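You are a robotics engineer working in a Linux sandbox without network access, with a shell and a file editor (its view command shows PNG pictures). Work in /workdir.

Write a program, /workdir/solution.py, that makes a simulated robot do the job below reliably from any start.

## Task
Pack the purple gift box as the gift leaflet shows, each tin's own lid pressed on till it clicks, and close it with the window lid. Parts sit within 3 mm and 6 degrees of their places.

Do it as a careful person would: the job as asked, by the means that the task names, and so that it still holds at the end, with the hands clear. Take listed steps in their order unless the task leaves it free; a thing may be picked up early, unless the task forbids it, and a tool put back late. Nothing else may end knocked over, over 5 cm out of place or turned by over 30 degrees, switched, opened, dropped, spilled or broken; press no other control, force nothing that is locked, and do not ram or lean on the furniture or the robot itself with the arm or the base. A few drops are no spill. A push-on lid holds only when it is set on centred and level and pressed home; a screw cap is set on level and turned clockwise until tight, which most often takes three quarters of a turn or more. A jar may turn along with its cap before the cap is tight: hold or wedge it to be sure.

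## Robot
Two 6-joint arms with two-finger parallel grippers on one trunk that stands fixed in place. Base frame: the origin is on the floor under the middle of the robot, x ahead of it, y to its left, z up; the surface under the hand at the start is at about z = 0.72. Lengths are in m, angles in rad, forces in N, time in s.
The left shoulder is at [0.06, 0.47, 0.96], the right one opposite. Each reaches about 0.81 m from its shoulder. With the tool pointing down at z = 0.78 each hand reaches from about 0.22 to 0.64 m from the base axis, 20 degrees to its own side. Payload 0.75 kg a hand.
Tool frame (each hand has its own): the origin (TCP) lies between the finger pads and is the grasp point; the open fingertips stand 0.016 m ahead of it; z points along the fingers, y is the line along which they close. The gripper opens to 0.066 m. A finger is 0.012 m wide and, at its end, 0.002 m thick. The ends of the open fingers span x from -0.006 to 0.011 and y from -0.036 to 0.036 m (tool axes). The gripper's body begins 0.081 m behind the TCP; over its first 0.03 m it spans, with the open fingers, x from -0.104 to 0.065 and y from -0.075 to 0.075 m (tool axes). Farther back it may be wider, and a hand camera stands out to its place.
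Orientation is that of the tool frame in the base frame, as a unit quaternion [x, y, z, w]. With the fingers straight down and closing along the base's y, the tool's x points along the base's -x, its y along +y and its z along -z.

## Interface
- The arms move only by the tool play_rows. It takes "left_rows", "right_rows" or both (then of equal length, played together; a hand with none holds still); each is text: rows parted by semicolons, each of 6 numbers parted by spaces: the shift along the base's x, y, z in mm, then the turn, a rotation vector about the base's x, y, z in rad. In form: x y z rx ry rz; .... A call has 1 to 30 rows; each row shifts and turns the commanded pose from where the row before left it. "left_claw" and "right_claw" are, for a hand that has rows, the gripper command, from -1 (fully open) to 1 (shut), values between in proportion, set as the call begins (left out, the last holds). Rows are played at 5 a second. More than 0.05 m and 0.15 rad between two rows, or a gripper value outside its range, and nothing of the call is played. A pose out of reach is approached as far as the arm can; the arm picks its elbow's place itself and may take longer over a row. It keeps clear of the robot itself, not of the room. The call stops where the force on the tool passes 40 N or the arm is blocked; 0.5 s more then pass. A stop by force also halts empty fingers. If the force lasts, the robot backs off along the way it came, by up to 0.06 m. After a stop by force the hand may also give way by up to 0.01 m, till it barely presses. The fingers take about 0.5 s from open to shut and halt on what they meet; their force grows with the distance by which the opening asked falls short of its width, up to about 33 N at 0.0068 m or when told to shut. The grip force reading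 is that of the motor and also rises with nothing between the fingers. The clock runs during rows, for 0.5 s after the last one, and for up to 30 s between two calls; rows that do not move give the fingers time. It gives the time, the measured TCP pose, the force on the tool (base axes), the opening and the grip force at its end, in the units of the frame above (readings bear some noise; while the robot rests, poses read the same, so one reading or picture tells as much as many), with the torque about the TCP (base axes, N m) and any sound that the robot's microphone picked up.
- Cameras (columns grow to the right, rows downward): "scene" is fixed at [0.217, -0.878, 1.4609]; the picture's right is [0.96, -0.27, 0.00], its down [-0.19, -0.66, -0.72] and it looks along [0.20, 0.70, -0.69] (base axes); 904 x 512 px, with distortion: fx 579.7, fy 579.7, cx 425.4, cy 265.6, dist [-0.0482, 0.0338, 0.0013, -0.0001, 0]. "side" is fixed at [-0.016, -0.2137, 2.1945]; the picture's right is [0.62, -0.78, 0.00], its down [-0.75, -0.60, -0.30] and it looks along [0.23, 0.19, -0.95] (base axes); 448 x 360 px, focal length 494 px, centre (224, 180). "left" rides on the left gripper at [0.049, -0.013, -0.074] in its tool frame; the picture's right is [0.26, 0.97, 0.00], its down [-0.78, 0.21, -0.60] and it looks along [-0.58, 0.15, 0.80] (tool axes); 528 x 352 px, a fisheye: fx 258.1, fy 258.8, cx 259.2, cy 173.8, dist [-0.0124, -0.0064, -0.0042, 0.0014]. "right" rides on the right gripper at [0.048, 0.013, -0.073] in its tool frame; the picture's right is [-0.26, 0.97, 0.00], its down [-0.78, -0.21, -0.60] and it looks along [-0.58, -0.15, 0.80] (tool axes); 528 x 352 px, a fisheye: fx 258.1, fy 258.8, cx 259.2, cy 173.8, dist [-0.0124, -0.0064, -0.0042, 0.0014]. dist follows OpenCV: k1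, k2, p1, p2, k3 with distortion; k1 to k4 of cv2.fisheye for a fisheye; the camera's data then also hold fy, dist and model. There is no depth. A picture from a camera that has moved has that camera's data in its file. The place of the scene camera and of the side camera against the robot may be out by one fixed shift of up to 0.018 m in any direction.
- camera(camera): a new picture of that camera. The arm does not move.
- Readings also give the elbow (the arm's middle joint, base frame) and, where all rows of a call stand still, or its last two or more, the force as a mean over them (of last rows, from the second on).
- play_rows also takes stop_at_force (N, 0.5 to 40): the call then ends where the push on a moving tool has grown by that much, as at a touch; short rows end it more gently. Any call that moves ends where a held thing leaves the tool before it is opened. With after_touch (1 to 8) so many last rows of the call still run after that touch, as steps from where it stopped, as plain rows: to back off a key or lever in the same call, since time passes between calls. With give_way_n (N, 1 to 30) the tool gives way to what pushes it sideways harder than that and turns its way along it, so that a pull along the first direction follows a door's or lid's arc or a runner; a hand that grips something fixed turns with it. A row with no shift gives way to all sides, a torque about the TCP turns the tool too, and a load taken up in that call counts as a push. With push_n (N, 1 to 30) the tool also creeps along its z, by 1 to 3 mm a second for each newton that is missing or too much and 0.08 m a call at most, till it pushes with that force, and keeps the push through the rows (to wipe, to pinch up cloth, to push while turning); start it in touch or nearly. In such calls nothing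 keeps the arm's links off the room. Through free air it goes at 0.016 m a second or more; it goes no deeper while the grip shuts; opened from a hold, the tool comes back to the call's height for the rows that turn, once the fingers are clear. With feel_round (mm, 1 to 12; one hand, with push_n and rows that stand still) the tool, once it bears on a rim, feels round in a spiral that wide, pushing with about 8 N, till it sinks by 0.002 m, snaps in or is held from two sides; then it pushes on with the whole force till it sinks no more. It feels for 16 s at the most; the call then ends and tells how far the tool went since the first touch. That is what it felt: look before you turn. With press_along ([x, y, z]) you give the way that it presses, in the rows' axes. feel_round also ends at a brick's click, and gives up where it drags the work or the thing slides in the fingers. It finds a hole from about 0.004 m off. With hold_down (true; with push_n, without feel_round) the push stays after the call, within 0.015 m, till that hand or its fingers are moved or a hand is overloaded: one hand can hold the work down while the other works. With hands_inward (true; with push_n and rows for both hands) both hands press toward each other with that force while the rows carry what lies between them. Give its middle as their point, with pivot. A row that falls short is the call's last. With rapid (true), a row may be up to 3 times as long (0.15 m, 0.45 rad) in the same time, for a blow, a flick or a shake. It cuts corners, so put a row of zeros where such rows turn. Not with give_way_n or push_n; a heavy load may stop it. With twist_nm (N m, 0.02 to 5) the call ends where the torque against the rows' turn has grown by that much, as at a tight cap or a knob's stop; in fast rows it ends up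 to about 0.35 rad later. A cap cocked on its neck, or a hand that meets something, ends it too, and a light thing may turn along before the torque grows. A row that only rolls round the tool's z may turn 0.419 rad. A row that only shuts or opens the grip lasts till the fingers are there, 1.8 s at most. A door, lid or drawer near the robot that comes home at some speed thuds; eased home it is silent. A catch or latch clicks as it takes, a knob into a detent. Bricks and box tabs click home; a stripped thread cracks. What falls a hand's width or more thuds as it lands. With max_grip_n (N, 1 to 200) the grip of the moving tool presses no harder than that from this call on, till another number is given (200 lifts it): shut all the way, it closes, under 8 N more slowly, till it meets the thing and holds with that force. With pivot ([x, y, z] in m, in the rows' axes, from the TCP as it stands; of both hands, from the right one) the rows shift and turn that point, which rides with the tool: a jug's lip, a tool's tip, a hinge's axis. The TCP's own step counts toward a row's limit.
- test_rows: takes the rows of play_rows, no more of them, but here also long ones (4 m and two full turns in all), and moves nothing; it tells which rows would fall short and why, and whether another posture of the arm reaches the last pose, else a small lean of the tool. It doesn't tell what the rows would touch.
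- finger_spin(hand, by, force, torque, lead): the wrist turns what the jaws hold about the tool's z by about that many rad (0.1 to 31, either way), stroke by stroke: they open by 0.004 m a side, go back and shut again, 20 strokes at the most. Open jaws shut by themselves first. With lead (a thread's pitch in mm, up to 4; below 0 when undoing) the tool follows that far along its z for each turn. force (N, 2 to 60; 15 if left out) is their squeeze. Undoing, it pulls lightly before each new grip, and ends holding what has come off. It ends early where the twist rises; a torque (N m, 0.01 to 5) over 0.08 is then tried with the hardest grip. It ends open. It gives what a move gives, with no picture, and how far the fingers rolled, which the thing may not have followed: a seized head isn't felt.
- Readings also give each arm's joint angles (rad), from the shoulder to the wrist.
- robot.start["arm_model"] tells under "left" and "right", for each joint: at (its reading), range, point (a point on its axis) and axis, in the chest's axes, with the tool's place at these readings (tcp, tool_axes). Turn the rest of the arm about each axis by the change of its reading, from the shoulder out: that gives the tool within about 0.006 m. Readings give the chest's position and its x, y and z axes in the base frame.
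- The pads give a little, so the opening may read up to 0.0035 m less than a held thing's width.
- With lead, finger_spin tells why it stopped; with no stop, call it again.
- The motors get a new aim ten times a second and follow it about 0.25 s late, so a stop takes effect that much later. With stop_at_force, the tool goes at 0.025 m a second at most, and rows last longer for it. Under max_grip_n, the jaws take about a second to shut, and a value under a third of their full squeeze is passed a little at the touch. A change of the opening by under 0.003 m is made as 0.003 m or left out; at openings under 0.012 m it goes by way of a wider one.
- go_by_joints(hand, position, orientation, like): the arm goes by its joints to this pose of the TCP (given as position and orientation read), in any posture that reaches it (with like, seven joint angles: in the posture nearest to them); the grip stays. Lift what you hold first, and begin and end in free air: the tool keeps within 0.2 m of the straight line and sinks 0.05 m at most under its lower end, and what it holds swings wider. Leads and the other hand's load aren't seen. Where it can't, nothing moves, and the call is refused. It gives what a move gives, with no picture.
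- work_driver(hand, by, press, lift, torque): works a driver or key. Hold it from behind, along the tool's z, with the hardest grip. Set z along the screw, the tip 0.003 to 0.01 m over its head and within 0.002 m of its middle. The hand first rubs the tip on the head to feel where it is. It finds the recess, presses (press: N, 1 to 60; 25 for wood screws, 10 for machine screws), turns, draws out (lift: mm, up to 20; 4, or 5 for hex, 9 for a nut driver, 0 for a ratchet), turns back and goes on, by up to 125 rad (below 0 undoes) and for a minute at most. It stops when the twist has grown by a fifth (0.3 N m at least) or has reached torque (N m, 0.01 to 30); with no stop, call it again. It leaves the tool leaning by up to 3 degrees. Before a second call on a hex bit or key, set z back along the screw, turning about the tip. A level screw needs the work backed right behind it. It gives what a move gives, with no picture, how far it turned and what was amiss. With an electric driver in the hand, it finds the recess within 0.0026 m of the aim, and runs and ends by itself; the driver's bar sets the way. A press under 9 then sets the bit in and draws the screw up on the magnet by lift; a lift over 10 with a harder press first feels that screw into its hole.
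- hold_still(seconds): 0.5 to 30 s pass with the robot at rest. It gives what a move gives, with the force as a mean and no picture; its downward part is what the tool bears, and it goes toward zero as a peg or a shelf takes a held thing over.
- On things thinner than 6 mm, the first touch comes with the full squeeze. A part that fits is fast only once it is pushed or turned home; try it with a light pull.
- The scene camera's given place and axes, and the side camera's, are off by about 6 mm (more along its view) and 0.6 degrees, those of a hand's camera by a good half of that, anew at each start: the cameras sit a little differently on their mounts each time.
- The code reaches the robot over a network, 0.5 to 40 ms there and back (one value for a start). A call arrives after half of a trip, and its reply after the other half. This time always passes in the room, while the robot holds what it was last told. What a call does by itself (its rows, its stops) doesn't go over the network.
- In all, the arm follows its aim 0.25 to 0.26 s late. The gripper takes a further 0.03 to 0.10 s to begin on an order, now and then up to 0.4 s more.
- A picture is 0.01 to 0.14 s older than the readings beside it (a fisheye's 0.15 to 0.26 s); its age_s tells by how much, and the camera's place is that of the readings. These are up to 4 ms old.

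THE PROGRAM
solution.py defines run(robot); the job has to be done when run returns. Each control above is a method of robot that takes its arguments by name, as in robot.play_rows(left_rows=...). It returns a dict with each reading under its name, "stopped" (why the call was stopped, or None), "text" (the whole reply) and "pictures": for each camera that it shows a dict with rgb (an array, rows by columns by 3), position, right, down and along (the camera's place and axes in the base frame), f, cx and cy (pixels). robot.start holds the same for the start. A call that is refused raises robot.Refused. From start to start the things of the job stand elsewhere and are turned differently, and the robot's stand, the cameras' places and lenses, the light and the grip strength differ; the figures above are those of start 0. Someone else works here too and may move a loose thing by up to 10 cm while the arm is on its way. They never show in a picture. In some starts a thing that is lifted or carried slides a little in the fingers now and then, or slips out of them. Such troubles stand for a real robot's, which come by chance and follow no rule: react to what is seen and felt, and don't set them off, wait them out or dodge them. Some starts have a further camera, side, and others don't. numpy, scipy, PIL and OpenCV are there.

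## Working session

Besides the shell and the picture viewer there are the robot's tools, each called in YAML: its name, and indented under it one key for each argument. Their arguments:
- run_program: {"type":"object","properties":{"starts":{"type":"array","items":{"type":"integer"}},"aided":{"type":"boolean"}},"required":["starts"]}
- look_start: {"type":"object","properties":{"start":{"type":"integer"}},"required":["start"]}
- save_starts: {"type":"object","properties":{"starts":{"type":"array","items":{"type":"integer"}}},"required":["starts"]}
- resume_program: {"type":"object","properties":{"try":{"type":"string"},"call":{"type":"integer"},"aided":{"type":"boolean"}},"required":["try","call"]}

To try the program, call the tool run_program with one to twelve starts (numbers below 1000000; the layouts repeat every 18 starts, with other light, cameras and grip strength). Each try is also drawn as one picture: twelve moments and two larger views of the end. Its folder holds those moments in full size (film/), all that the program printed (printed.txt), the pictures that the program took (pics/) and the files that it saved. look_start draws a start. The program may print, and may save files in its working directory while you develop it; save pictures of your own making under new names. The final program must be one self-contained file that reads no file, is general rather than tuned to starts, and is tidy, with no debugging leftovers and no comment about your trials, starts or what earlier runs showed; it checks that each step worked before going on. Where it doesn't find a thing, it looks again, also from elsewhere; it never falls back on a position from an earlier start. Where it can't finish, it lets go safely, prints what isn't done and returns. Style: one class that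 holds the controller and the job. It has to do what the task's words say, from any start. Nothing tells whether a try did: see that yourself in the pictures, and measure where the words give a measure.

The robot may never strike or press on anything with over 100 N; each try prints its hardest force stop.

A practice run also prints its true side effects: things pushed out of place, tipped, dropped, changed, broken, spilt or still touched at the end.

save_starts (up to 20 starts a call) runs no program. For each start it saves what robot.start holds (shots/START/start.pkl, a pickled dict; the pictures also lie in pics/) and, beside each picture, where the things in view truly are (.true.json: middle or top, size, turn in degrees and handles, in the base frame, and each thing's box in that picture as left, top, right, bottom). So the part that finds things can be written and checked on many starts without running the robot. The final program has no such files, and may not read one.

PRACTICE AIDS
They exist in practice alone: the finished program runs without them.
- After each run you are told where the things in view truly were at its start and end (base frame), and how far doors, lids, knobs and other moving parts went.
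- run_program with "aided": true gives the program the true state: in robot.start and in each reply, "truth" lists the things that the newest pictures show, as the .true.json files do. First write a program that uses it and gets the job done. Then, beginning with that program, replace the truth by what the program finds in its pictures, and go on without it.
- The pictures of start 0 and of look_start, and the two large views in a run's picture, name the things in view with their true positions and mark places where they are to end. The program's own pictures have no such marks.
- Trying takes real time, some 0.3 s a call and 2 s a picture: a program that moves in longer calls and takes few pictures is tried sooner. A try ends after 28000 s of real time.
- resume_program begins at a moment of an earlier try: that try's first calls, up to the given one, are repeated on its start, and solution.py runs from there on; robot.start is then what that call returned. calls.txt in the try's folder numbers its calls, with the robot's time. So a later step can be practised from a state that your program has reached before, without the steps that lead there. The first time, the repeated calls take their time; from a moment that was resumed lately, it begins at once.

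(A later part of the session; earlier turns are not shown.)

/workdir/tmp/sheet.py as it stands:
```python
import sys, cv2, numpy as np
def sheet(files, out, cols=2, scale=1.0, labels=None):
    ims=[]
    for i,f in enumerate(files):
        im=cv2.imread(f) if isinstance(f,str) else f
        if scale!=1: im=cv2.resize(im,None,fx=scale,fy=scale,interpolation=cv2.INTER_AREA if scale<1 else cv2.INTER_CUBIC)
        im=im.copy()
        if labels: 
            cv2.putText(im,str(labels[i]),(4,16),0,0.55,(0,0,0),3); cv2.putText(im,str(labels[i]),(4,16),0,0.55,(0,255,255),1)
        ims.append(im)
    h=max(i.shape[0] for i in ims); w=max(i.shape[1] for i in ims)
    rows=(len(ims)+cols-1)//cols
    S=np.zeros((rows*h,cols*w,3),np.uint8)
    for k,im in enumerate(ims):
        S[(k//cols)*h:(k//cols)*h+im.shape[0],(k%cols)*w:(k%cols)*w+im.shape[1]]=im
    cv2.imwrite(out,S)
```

View /workdir/tmp/a.png

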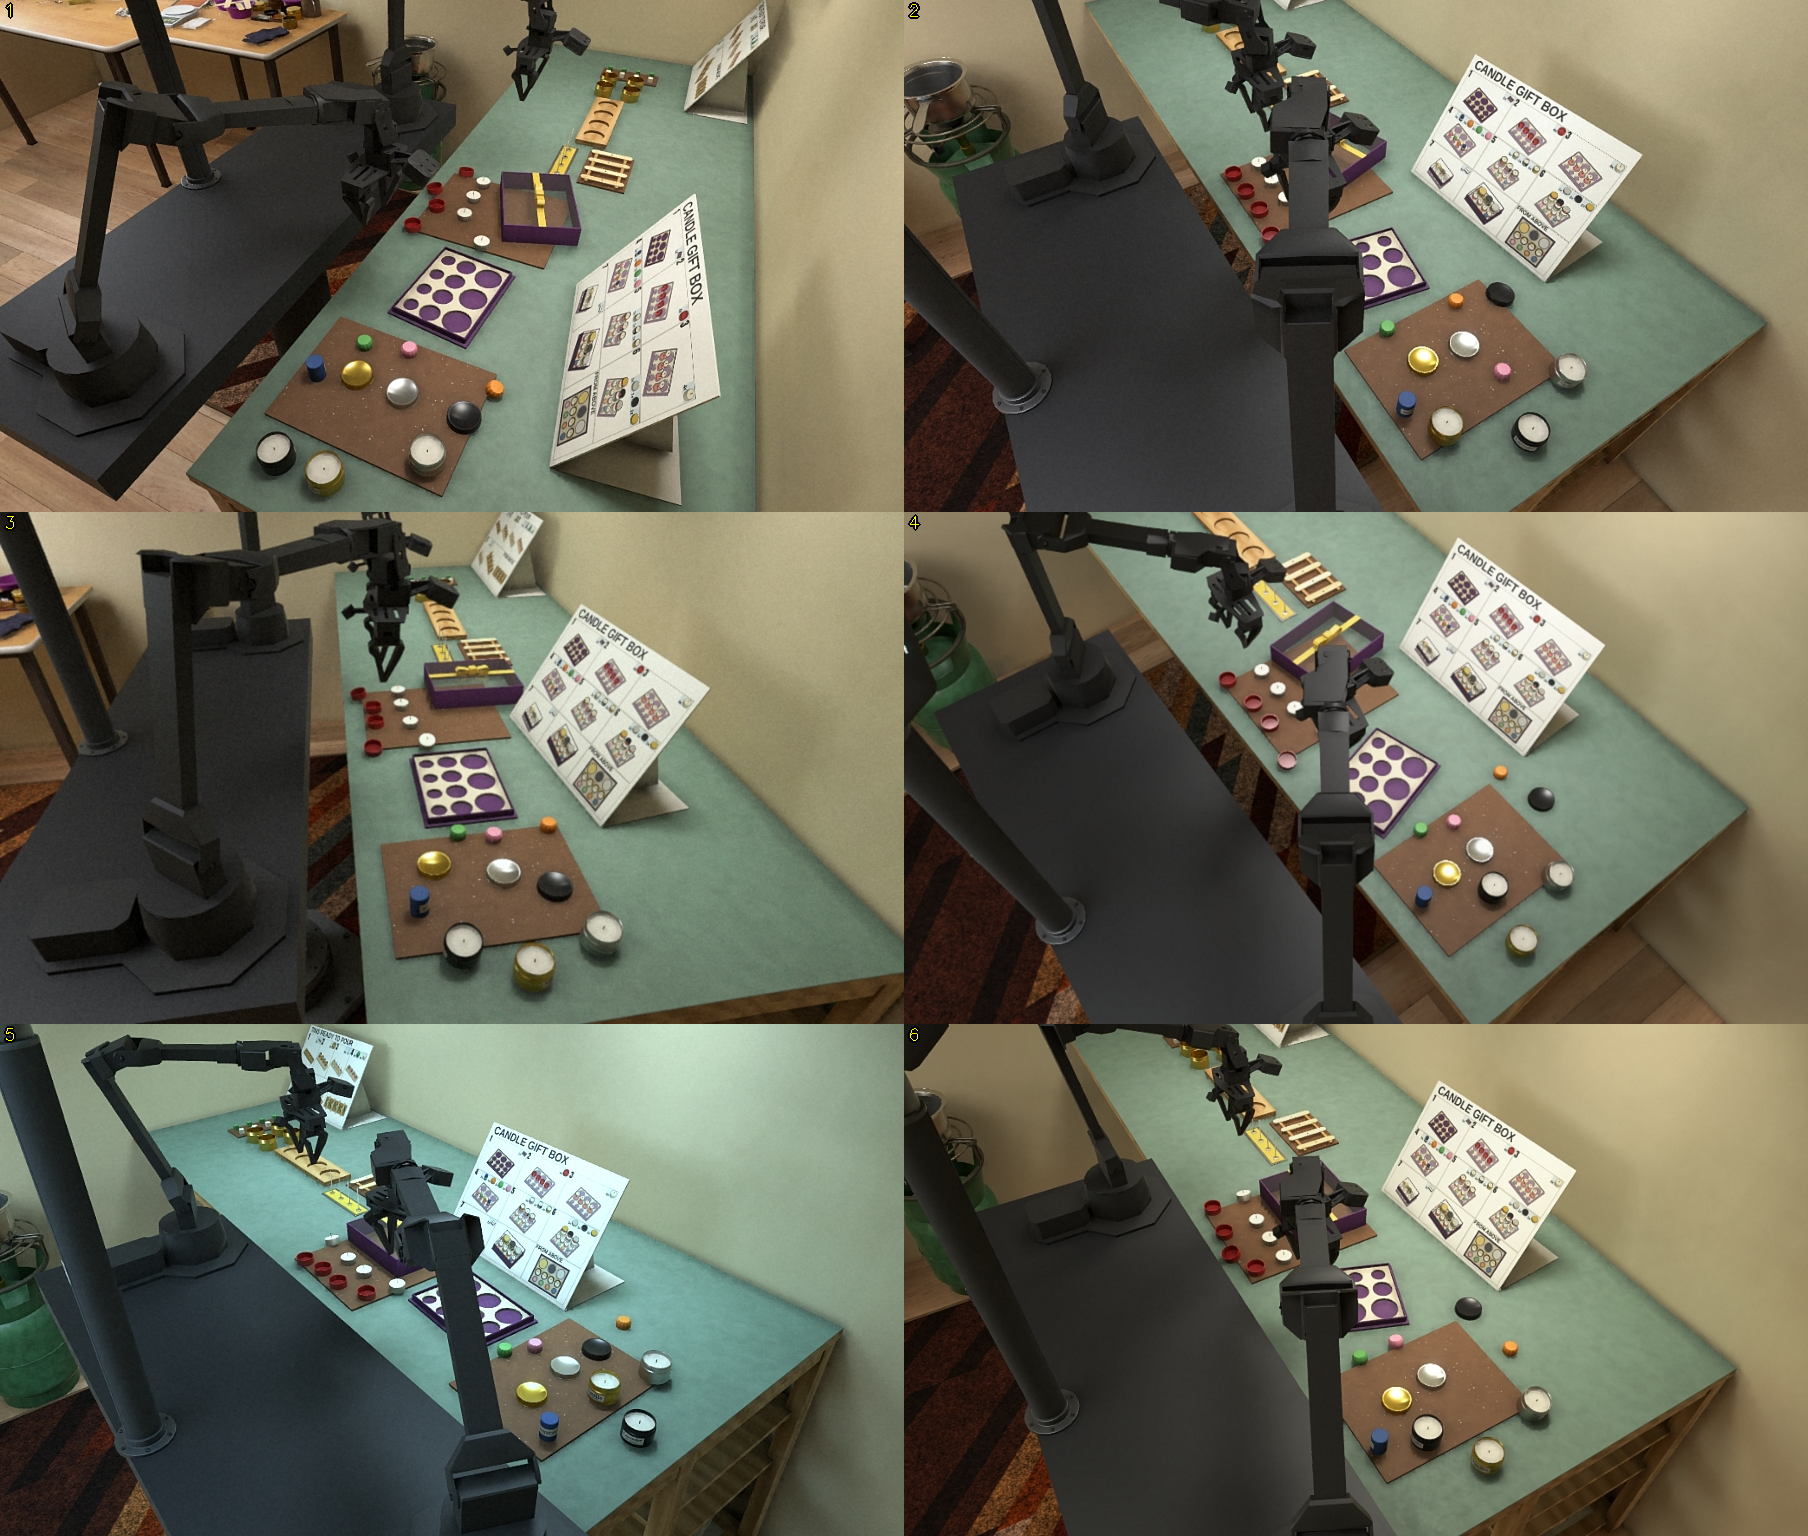

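View /workdir/tmp/b.png

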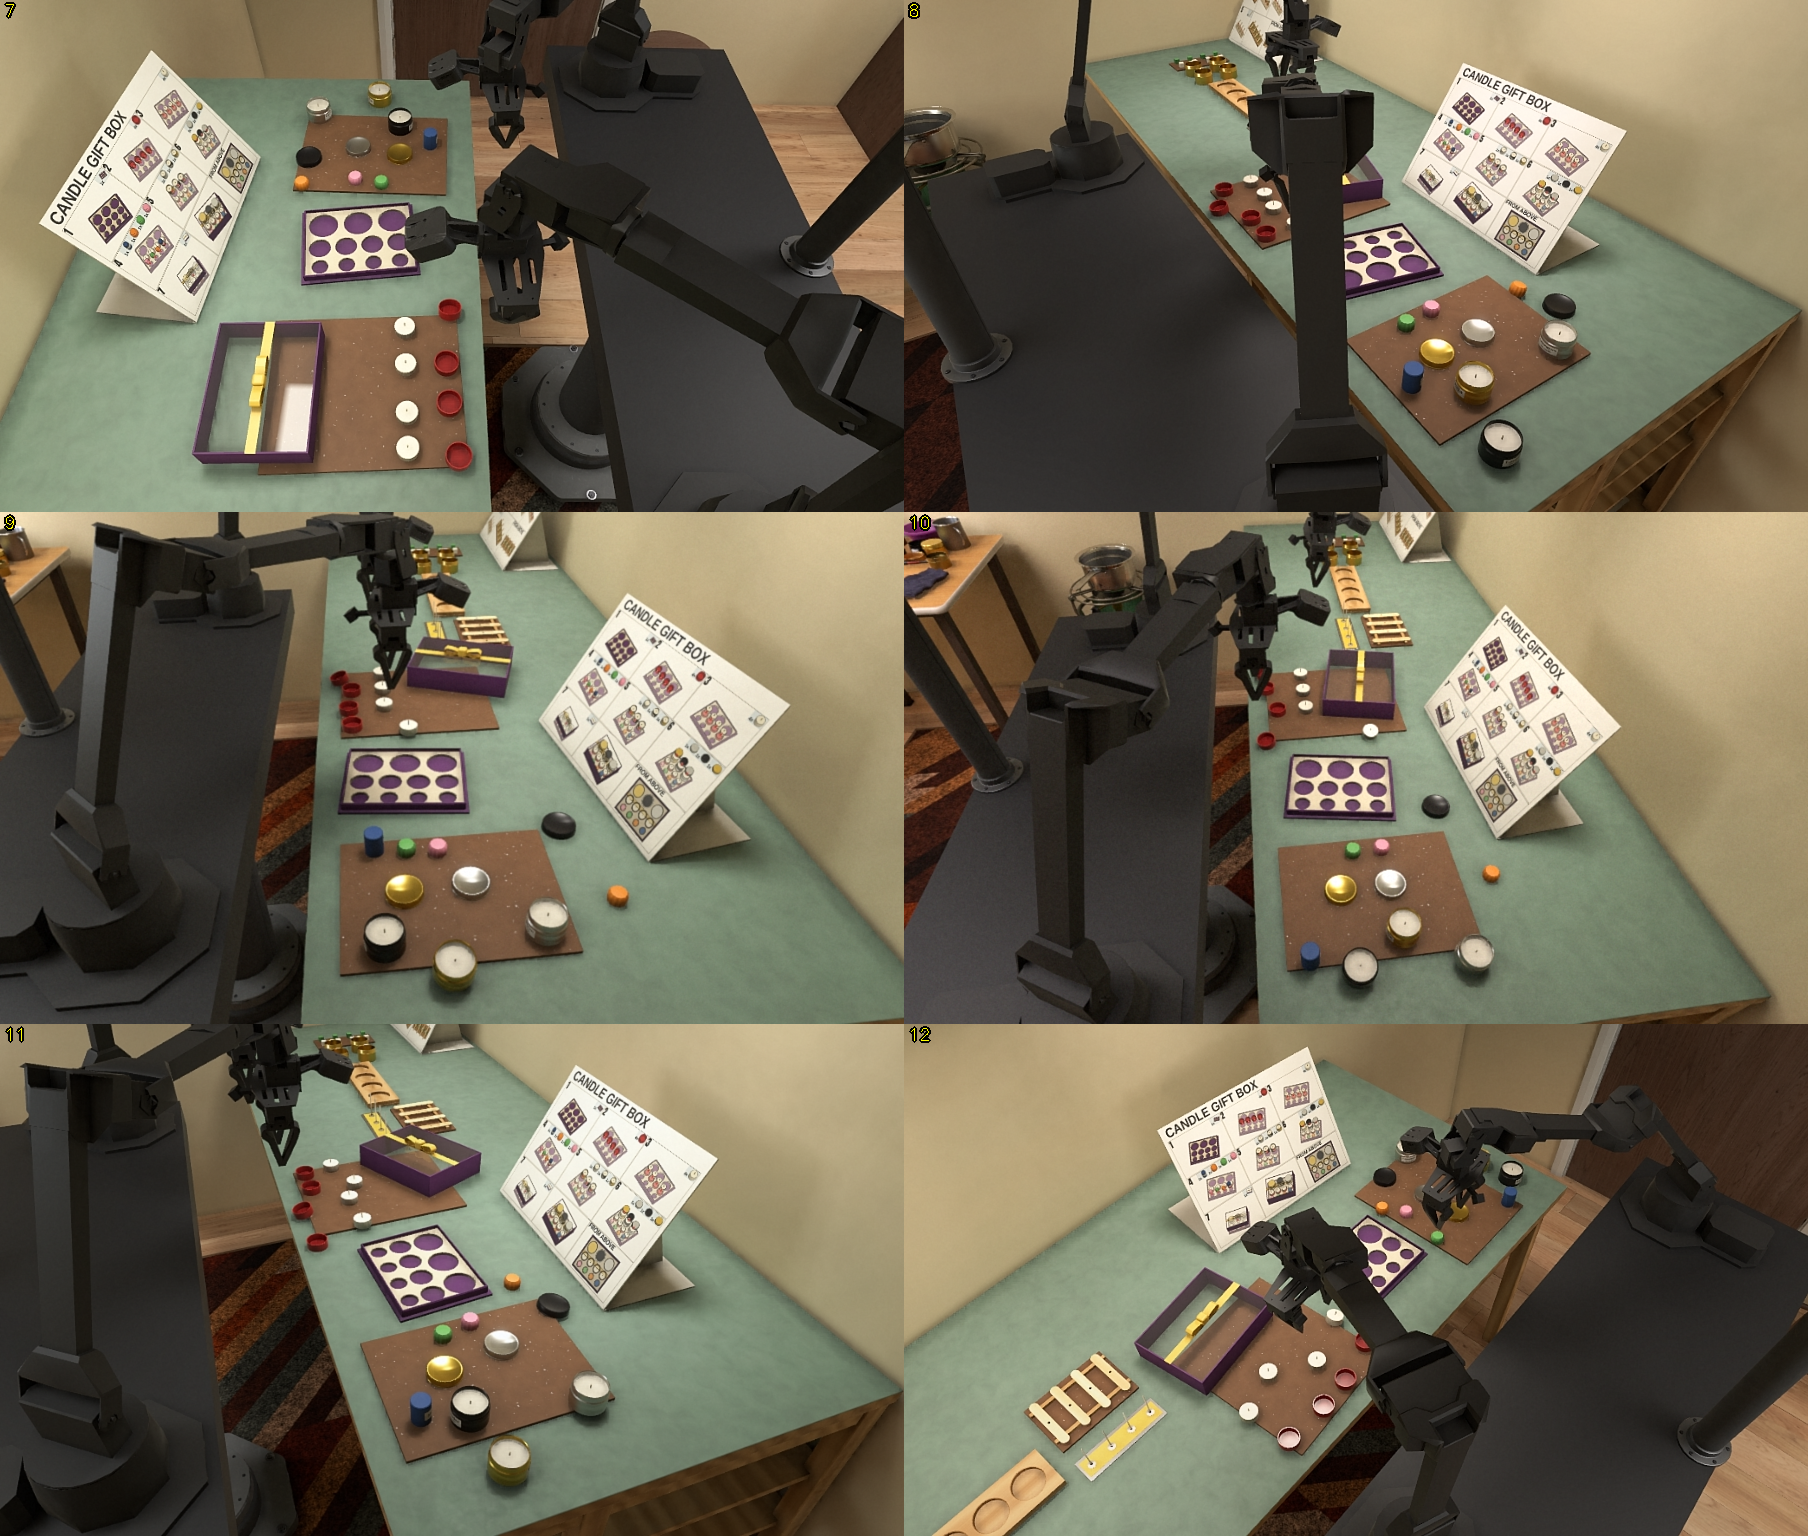

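View /workdir/tmp/c.png

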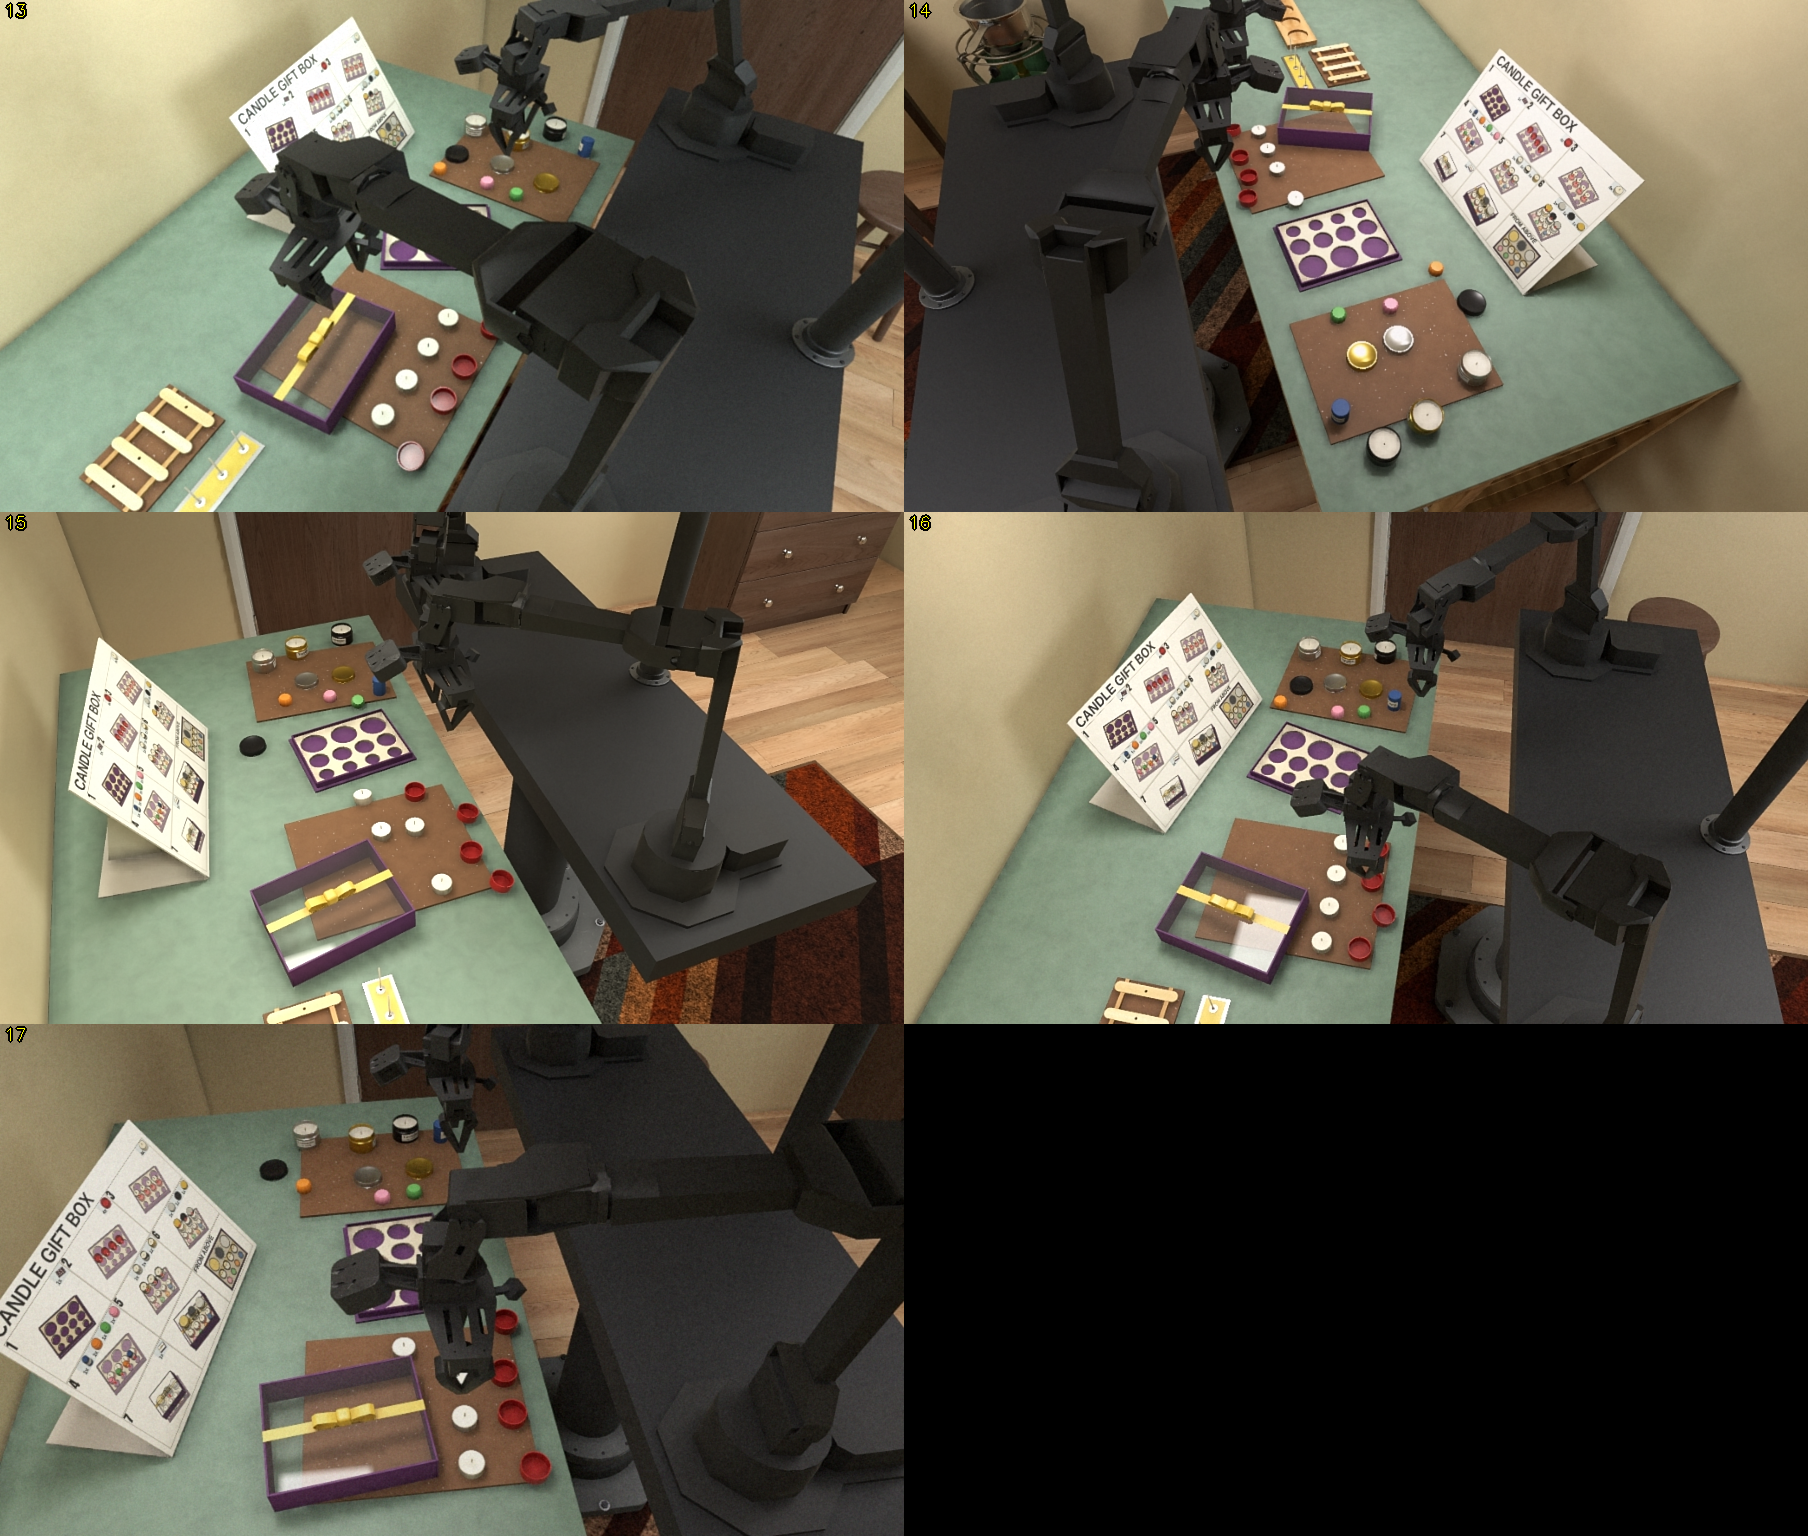

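```bash
cd /workdir; cat > tmp/tr.py <<'E'
import json,glob
def truth(s):
    out={}
    for f in sorted(glob.glob(f'/workdir/shots/{s}/pics/*.true.json')):
        for t in json.load(open(f))['things']:
            out[(t['name'],tuple(t['centre']))]=t
    return list(out.values())
E
cd tmp; python3 -c "
from tr import *
import pickle
for s in range(18):
    T=truth(s)
    d=pickle.load(open(f'../shots/{s}/start.pkl','rb'))
    print(s,list(d['pictures']), d['pictures']['scene']['position'], d['left_position'], d['right_position'], d['chest position'], d['arm_model']['left']['point'][1], d['arm_model']['right']['point'][1])
    print('   ','; '.join(f\"{t['name'].replace('tea light ','').replace('gift ','').replace('wax ','')} {t['centre'][0]:.3f},{t['centre'][1]:.3f},{t['centre'][2]:.3f}\"+(f\" y{t['yaw']:.0f}\" if 'box' in t['name'] or 'lid' in t['name'] else '')+(f\" T{t['tilt']}\" if t['tilt'] else '') for t in T))
"
```

```text
0 ['scene', 'right', 'left', 'side'] [ 0.217  -0.878   1.4609] [0.4598, 0.3856, 0.9936] [0.2889, -0.0237, 1.001] [0.0, 0.0, 0.96] [0.06, 0.47, 0.0] [0.06, -0.47, 0.0]
    purple box 0.420,-0.050,0.730 y-90; gold candle 0.443,-0.395,0.745; black candle 0.319,-0.490,0.739; silver candle 0.548,-0.405,0.745; red cup 0.244,0.380,0.734 T17; refill 0.386,0.367,0.740; red cup 0.272,0.281,0.734; refill 0.359,0.261,0.740; red cup 0.316,0.335,0.734; refill 0.369,0.161,0.740; red cup 0.283,0.139,0.734; refill 0.369,0.098,0.737 T13; pink melt 0.441,-0.225,0.735; green melt 0.350,-0.199,0.735; orange melt 0.611,-0.232,0.730; blue match tube 0.271,-0.274,0.747
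1 ['scene', 'right', 'left', 'side'] [ 0.6967 -0.7067  1.4865] [0.422, 0.4201, 1.0002] [0.2867, -0.0405, 0.9301] [-0.0001, 0.0001, 0.96] [0.06, 0.47, 0.0] [0.06, -0.47, 0.0]
    purple box 0.425,0.008,0.730 y-96; gold candle 0.403,-0.433,0.739; black candle 0.317,-0.439,0.739; silver candle 0.530,-0.345,0.745; red cup 0.280,0.436,0.733 T15; refill 0.341,0.402,0.740; red cup 0.235,0.329,0.732 T12; refill 0.341,0.331,0.740; red cup 0.272,0.260,0.734; refill 0.348,0.253,0.740; red cup 0.253,0.165,0.734; refill 0.423,0.171,0.740; pink melt 0.411,-0.169,0.735; green melt 0.329,-0.190,0.735; orange melt 0.581,-0.182,0.733 T18; blue match tube 0.287,-0.283,0.747
2 ['scene', 'right', 'left', 'side'] [ 0.0209 -0.5834  1.6142] [0.344, 0.2383, 0.996] [0.2872, -0.0375, 1.0132] [0.0002, 0.0, 0.9599] [0.06, 0.47, 0.0] [0.06, -0.47, 0.0]
    purple box 0.428,-0.005,0.730 y170; gold candle 0.360,-0.364,0.745; black candle 0.476,-0.444,0.739; silver candle 0.611,-0.395,0.744 T10; red cup 0.322,0.402,0.734; refill 0.391,0.401,0.740; red cup 0.322,0.331,0.734; refill 0.391,0.330,0.740; red cup 0.322,0.260,0.734; refill 0.391,0.259,0.740; red cup 0.309,0.175,0.734; refill 0.411,0.187,0.740; pink melt 0.514,-0.334,0.735; green melt 0.389,-0.152,0.735; orange melt 0.541,-0.169,0.735; blue match tube 0.325,-0.300,0.747
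3 ['scene', 'right', 'left', 'side'] [ 0.2758 -0.9784  1.4009] [0.3542, 0.2224, 0.9958] [0.328, -0.1335, 1.016] [0.0001, 0.0001, 0.96] [0.06, 0.47, 0.0] [0.06, -0.47, 0.0]
    purple box 0.470,-0.100,0.730 y-90; gold candle 0.484,-0.539,0.739; black candle 0.394,-0.492,0.744 T12; silver candle 0.597,-0.503,0.743 T8; red cup 0.291,0.310,0.733 T14; refill 0.391,0.302,0.740; red cup 0.322,0.231,0.734; refill 0.391,0.231,0.740; red cup 0.322,0.160,0.734; refill 0.402,0.142,0.740; red cup 0.308,0.052,0.733 T14; refill 0.428,0.055,0.739 T21; pink melt 0.497,-0.266,0.735; green melt 0.436,-0.249,0.735; orange melt 0.601,-0.256,0.735; blue match tube 0.344,-0.406,0.747
4 ['scene', 'right', 'left', 'side'] [-0.0679 -0.6404  1.9994] [0.3568, 0.2853, 0.9786] [0.3503, -0.0493, 0.9999] [0.0002, -0.0001, 0.9599] [0.06, 0.47, 0.0] [0.06, -0.47, 0.0]
    purple box 0.483,-0.048,0.730 y-162; gold candle 0.474,-0.495,0.739; black candle 0.502,-0.384,0.745; silver candle 0.625,-0.440,0.745 T13; red cup 0.357,0.384,0.734; refill 0.438,0.358,0.740; red cup 0.369,0.287,0.734; refill 0.438,0.287,0.740; red cup 0.369,0.216,0.734; refill 0.438,0.216,0.740; red cup 0.345,0.109,0.733 T14; refill 0.458,0.130,0.740; pink melt 0.541,-0.225,0.735; green melt 0.473,-0.198,0.735; orange melt 0.709,-0.190,0.730; blue match tube 0.378,-0.319,0.747
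5 ['scene', 'right', 'left', 'side'] [-0.3085 -0.8425  1.5751] [0.3026, 0.3762, 1.0306] [0.2879, 0.0259, 0.9579] [0.0, -0.0, 0.96] [0.06, 0.47, 0.0] [0.06, -0.47, 0.0]
    purple box 0.483,0.055,0.730 y-93; gold candle 0.493,-0.295,0.745; black candle 0.465,-0.394,0.739; silver candle 0.610,-0.318,0.745; red cup 0.302,0.450,0.734; refill 0.399,0.489,0.739 T19; red cup 0.312,0.385,0.734; refill 0.381,0.383,0.740; red cup 0.310,0.314,0.734; refill 0.379,0.312,0.740; red cup 0.336,0.237,0.734; refill 0.404,0.217,0.740; pink melt 0.491,-0.125,0.735; green melt 0.436,-0.098,0.735; orange melt 0.692,-0.181,0.730; blue match tube 0.344,-0.303,0.747
6 ['scene', 'right', 'left', 'side'] [-0.1319 -0.7733  1.7987] [0.3493, 0.4764, 0.9538] [0.2872, 0.0291, 0.9296] [0.0, 0.0001, 0.9601] [0.06, 0.47, 0.0] [0.06, -0.47, 0.0]
    purple box 0.409,0.067,0.730 y160; gold candle 0.425,-0.383,0.739; black candle 0.356,-0.295,0.745; silver candle 0.565,-0.342,0.745 T12; red cup 0.269,0.478,0.734; refill 0.355,0.486,0.739 T19; red cup 0.258,0.382,0.734; refill 0.341,0.381,0.740; red cup 0.242,0.307,0.733 T16; refill 0.341,0.310,0.740; red cup 0.272,0.239,0.734; refill 0.341,0.239,0.740; pink melt 0.428,-0.086,0.733 T18; green melt 0.344,-0.086,0.733 T17; orange melt 0.620,-0.211,0.730; blue match tube 0.271,-0.270,0.747
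7 ['scene', 'right', 'left', 'side'] [0.4487 0.5812 1.6308] [0.3595, 0.2143, 1.0454] [0.3295, -0.1297, 0.991] [-0.0001, -0.0, 0.9601] [0.06, 0.47, 0.0] [0.06, -0.47, 0.0]
    purple box 0.585,-0.101,0.730 y-173; gold candle 0.569,-0.534,0.739; black candle 0.516,-0.431,0.745; silver candle 0.706,-0.468,0.745; red cup 0.398,0.319,0.734; refill 0.477,0.308,0.740; red cup 0.412,0.233,0.734; refill 0.480,0.250,0.740; red cup 0.416,0.162,0.734; refill 0.485,0.166,0.740; red cup 0.409,0.056,0.733 T15; refill 0.489,0.095,0.740; pink melt 0.605,-0.264,0.735; green melt 0.549,-0.252,0.735; orange melt 0.718,-0.247,0.735; blue match tube 0.447,-0.374,0.747
8 ['scene', 'right', 'left', 'side'] [-0.0909 -0.6968  1.4102] [0.4752, 0.3413, 0.9663] [0.2839, -0.0574, 0.9317] [0.0002, 0.0001, 0.96] [0.06, 0.47, 0.0] [0.06, -0.47, 0.0]
    purple box 0.462,0.010,0.730 y168; gold candle 0.401,-0.339,0.745; black candle 0.360,-0.435,0.739; silver candle 0.580,-0.345,0.745; red cup 0.322,0.402,0.734; refill 0.391,0.402,0.740; red cup 0.282,0.337,0.732 T10; refill 0.391,0.331,0.740; red cup 0.322,0.260,0.734; refill 0.382,0.269,0.740; red cup 0.322,0.189,0.734; refill 0.391,0.189,0.740; pink melt 0.461,-0.170,0.735; green melt 0.402,-0.175,0.735; orange melt 0.634,-0.211,0.733 T15; blue match tube 0.328,-0.283,0.747
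9 ['scene', 'right', 'left', 'side'] [ 0.3635 -0.936   1.3886] [0.3776, 0.1791, 0.9767] [0.3944, -0.1374, 0.9766] [0.0001, -0.0, 0.96] [0.06, 0.47, 0.0] [0.06, -0.47, 0.0]
    purple box 0.414,-0.091,0.730 y-6; gold candle 0.445,-0.498,0.744 T10; black candle 0.359,-0.448,0.745; silver candle 0.580,-0.445,0.745; red cup 0.294,0.290,0.734 T18; refill 0.391,0.302,0.740; red cup 0.322,0.231,0.734; refill 0.391,0.231,0.740; red cup 0.315,0.153,0.734; refill 0.391,0.160,0.740; red cup 0.322,0.089,0.734; refill 0.435,0.065,0.740; pink melt 0.451,-0.280,0.735; green melt 0.402,-0.275,0.735; orange melt 0.701,-0.401,0.730; blue match tube 0.352,-0.268,0.747
10 ['scene', 'right', 'left', 'side'] [ 0.3062 -0.73    1.5106] [0.4343, 0.4079, 1.004] [0.2857, -0.0482, 1.0436] [-0.0, -0.0001, 0.96] [0.06, 0.47, 0.0] [0.06, -0.47, 0.0]
    purple box 0.438,-0.002,0.730 y-9; gold candle 0.493,-0.345,0.745; black candle 0.410,-0.402,0.743 T9; silver candle 0.594,-0.403,0.743 T8; red cup 0.294,0.419,0.734 T17; refill 0.391,0.402,0.740; red cup 0.298,0.350,0.734; refill 0.391,0.331,0.740; red cup 0.322,0.260,0.734; refill 0.391,0.260,0.740; red cup 0.290,0.151,0.732 T12; refill 0.532,0.152,0.738 T17; pink melt 0.491,-0.175,0.735; green melt 0.436,-0.176,0.735; orange melt 0.680,-0.254,0.730; blue match tube 0.336,-0.376,0.747
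11 ['scene', 'right', 'left', 'side'] [ 0.2677 -0.9435  1.4301] [0.3213, 0.1494, 1.0164] [0.3451, -0.0791, 1.0041] [0.0, 0.0, 0.96] [0.06, 0.47, 0.0] [0.06, -0.47, 0.0]
    purple box 0.554,-0.098,0.730 y-86; gold candle 0.523,-0.538,0.739; black candle 0.506,-0.445,0.745; silver candle 0.679,-0.477,0.745; red cup 0.418,0.321,0.734; refill 0.482,0.333,0.740; red cup 0.418,0.250,0.734; refill 0.514,0.240,0.740; red cup 0.384,0.168,0.732 T13; refill 0.487,0.179,0.740; red cup 0.389,0.050,0.728; refill 0.490,0.085,0.740; pink melt 0.580,-0.268,0.735; green melt 0.527,-0.281,0.735; orange melt 0.694,-0.192,0.730; blue match tube 0.440,-0.424,0.747
12 ['scene', 'right', 'left', 'side'] [-0.04    0.7839  1.8986] [0.3879, 0.3273, 1.0153] [0.3538, -0.0126, 1.0033] [-0.0002, -0.0001, 0.9598] [0.06, 0.47, 0.0] [0.06, -0.47, 0.0]
    purple box 0.520,0.000,0.730 y-90; gold candle 0.508,-0.430,0.739; black candle 0.422,-0.444,0.739; silver candle 0.659,-0.334,0.745; red cup 0.361,0.422,0.734; refill 0.453,0.432,0.740; red cup 0.357,0.329,0.734; refill 0.485,0.346,0.740; red cup 0.363,0.259,0.734; refill 0.431,0.264,0.740; red cup 0.388,0.166,0.734; refill 0.474,0.160,0.738 T17; pink melt 0.541,-0.175,0.735; green melt 0.439,-0.157,0.735; orange melt 0.590,-0.147,0.735; blue match tube 0.380,-0.364,0.747
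13 ['scene', 'right', 'left', 'side'] [0.109  0.6875 1.5502] [0.4063, 0.3738, 1.0025] [0.3504, -0.0483, 0.9792] [-0.0, -0.0001, 0.9601] [0.06, 0.47, 0.0] [0.06, -0.47, 0.0]
    purple box 0.461,0.012,0.730 y30; gold candle 0.443,-0.345,0.745; black candle 0.383,-0.434,0.739; silver candle 0.554,-0.341,0.745; red cup 0.270,0.433,0.734 T17; refill 0.341,0.402,0.740; red cup 0.272,0.331,0.734; refill 0.341,0.331,0.740; red cup 0.272,0.260,0.734; refill 0.341,0.260,0.740; red cup 0.265,0.165,0.734; refill 0.341,0.189,0.740; pink melt 0.441,-0.175,0.735; green melt 0.370,-0.174,0.735; orange melt 0.555,-0.165,0.735; blue match tube 0.292,-0.400,0.744 T14
14 ['scene', 'right', 'left', 'side'] [ 0.2415 -0.6799  1.608 ] [0.3623, 0.2086, 1.0006] [0.2872, -0.04, 1.0457] [-0.0001, 0.0003, 0.9599] [0.06, 0.47, 0.0] [0.06, -0.47, 0.0]
    purple box 0.497,-0.039,0.730 y-178; gold candle 0.510,-0.447,0.744 T10; black candle 0.426,-0.469,0.739; silver candle 0.630,-0.395,0.745; red cup 0.370,0.373,0.734 T17; refill 0.429,0.343,0.740; red cup 0.364,0.269,0.734; refill 0.433,0.272,0.740; red cup 0.368,0.198,0.734; refill 0.437,0.201,0.740; red cup 0.350,0.134,0.734; refill 0.449,0.097,0.739 T20; pink melt 0.541,-0.225,0.735; green melt 0.440,-0.212,0.735; orange melt 0.666,-0.170,0.730; blue match tube 0.378,-0.395,0.747
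15 ['scene', 'right', 'left', 'side'] [0.6772 0.9688 1.7183] [0.3647, 0.2058, 1.0418] [0.2851, -0.0545, 1.0446] [-0.0, -0.0002, 0.96] [0.06, 0.47, 0.0] [0.06, -0.47, 0.0]
    purple box 0.442,-0.105,0.730 y-174; gold candle 0.475,-0.490,0.745; black candle 0.351,-0.520,0.739; silver candle 0.563,-0.461,0.745; red cup 0.288,0.329,0.733 T13; refill 0.391,0.302,0.740; red cup 0.314,0.252,0.734; refill 0.454,0.149,0.740; red cup 0.282,0.158,0.732 T10; refill 0.391,0.160,0.740; red cup 0.360,0.072,0.734; refill 0.461,0.048,0.737 T14; pink melt 0.443,-0.283,0.735; green melt 0.387,-0.245,0.734 T24; orange melt 0.543,-0.306,0.735; blue match tube 0.328,-0.270,0.747
16 ['scene', 'right', 'left', 'side'] [0.3652 0.8235 1.8718] [0.4234, 0.2649, 0.9954] [0.3826, -0.168, 0.9647] [0.0, -0.0001, 0.96] [0.06, 0.47, 0.0] [0.06, -0.47, 0.0]
    purple box 0.597,-0.106,0.730 y164; gold candle 0.572,-0.461,0.745; black candle 0.488,-0.484,0.745; silver candle 0.676,-0.459,0.745; red cup 0.422,0.302,0.734; refill 0.491,0.302,0.740; red cup 0.390,0.226,0.733 T14; refill 0.491,0.231,0.740; red cup 0.422,0.160,0.734; refill 0.491,0.160,0.740; red cup 0.422,0.089,0.734; refill 0.491,0.089,0.740; pink melt 0.568,-0.266,0.735; green melt 0.508,-0.279,0.735; orange melt 0.706,-0.274,0.735; blue match tube 0.443,-0.316,0.747
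17 ['scene', 'right', 'left', 'side'] [0.4754 0.7779 1.5622] [0.4141, 0.4133, 1.0205] [0.3528, -0.0271, 0.9742] [0.0001, 0.0, 0.9601] [0.06, 0.47, 0.0] [0.06, -0.47, 0.0]
    purple box 0.449,0.003,0.730 y-87; gold candle 0.493,-0.345,0.745; black candle 0.400,-0.367,0.745; silver candle 0.608,-0.374,0.745; red cup 0.299,0.411,0.734; refill 0.384,0.396,0.740; red cup 0.313,0.326,0.734; refill 0.382,0.325,0.740; red cup 0.312,0.255,0.734; refill 0.381,0.254,0.740; red cup 0.291,0.159,0.734; refill 0.457,0.193,0.740; pink melt 0.464,-0.167,0.735; green melt 0.402,-0.175,0.735; orange melt 0.614,-0.220,0.735; blue match tube 0.328,-0.345,0.747
```

look_start:
  start: 7

```text
clock: 0.0
left_position: [0.3595, 0.2143, 1.0454]
left_orientation: [0.001, 1.0, 0.005, -0.004]
left_force: [0.7, 0.9, 0.7]
left_ft_torque: [0.02, 0.02, 0.03]
left_opening: 0.066
left_grasp_force: 0.1
left_joint angles: [0.707, 0.126, 0.0, 1.461, 0.0, 1.569, 0.705]
left_elbow: [0.1332, 0.4071, 1.2501]
right_position: [0.3295, -0.1297, 0.991]
right_orientation: [0.0, 1.0, -0.005, -0.004]
right_force: [-0.2, 0.4, -0.1]
right_ft_torque: [-0.08, 0.02, -0.03]
right_opening: 0.066
right_grasp_force: 0.0
right_joint angles: [0.901, 0.278, 0.0, 1.431, 0.0, 1.445, 0.901]
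right_elbow: [0.1472, -0.361, 1.232]
chest position: [-0.0001, -0.0, 0.9601]
chest axes: [[1.0, 0.0, 0.0], [0.0, 1.0, 0.0], [0.0, 0.0, 1.0]]
pictures: runs/002_start7/pics/000_scene.png, runs/002_start7/pics/000_right.png, runs/002_start7/pics/000_left.png, runs/002_start7/pics/000_side.png
```

```bash
cd /workdir/tmp; ls ../runs ../runs/*; python3 -c "
from sheet import *
ims=[]
for s,(x,y,w,h) in [(0,(490,40,250,270)),(3,(490,80,250,250)),(9,(530,70,270,290)),(17,(0,90,270,350)),(7,(30,45,250,290)),(11,(490,35,250,260))]:
    im=cv2.imread(f'../shots/{s}/pics/000_scene.png')[y:y+h,x:x+w]
    ims.append(im)
sheet(ims,'a.png',3,2.4)
sheet([f'../shots/{s}/pics/000_right.png' for s in (0,1,2,3,4,7)],'b.png',3,1.2)
"
```

```text
../runs:
002_start7

../runs/002_start7:
pics
```

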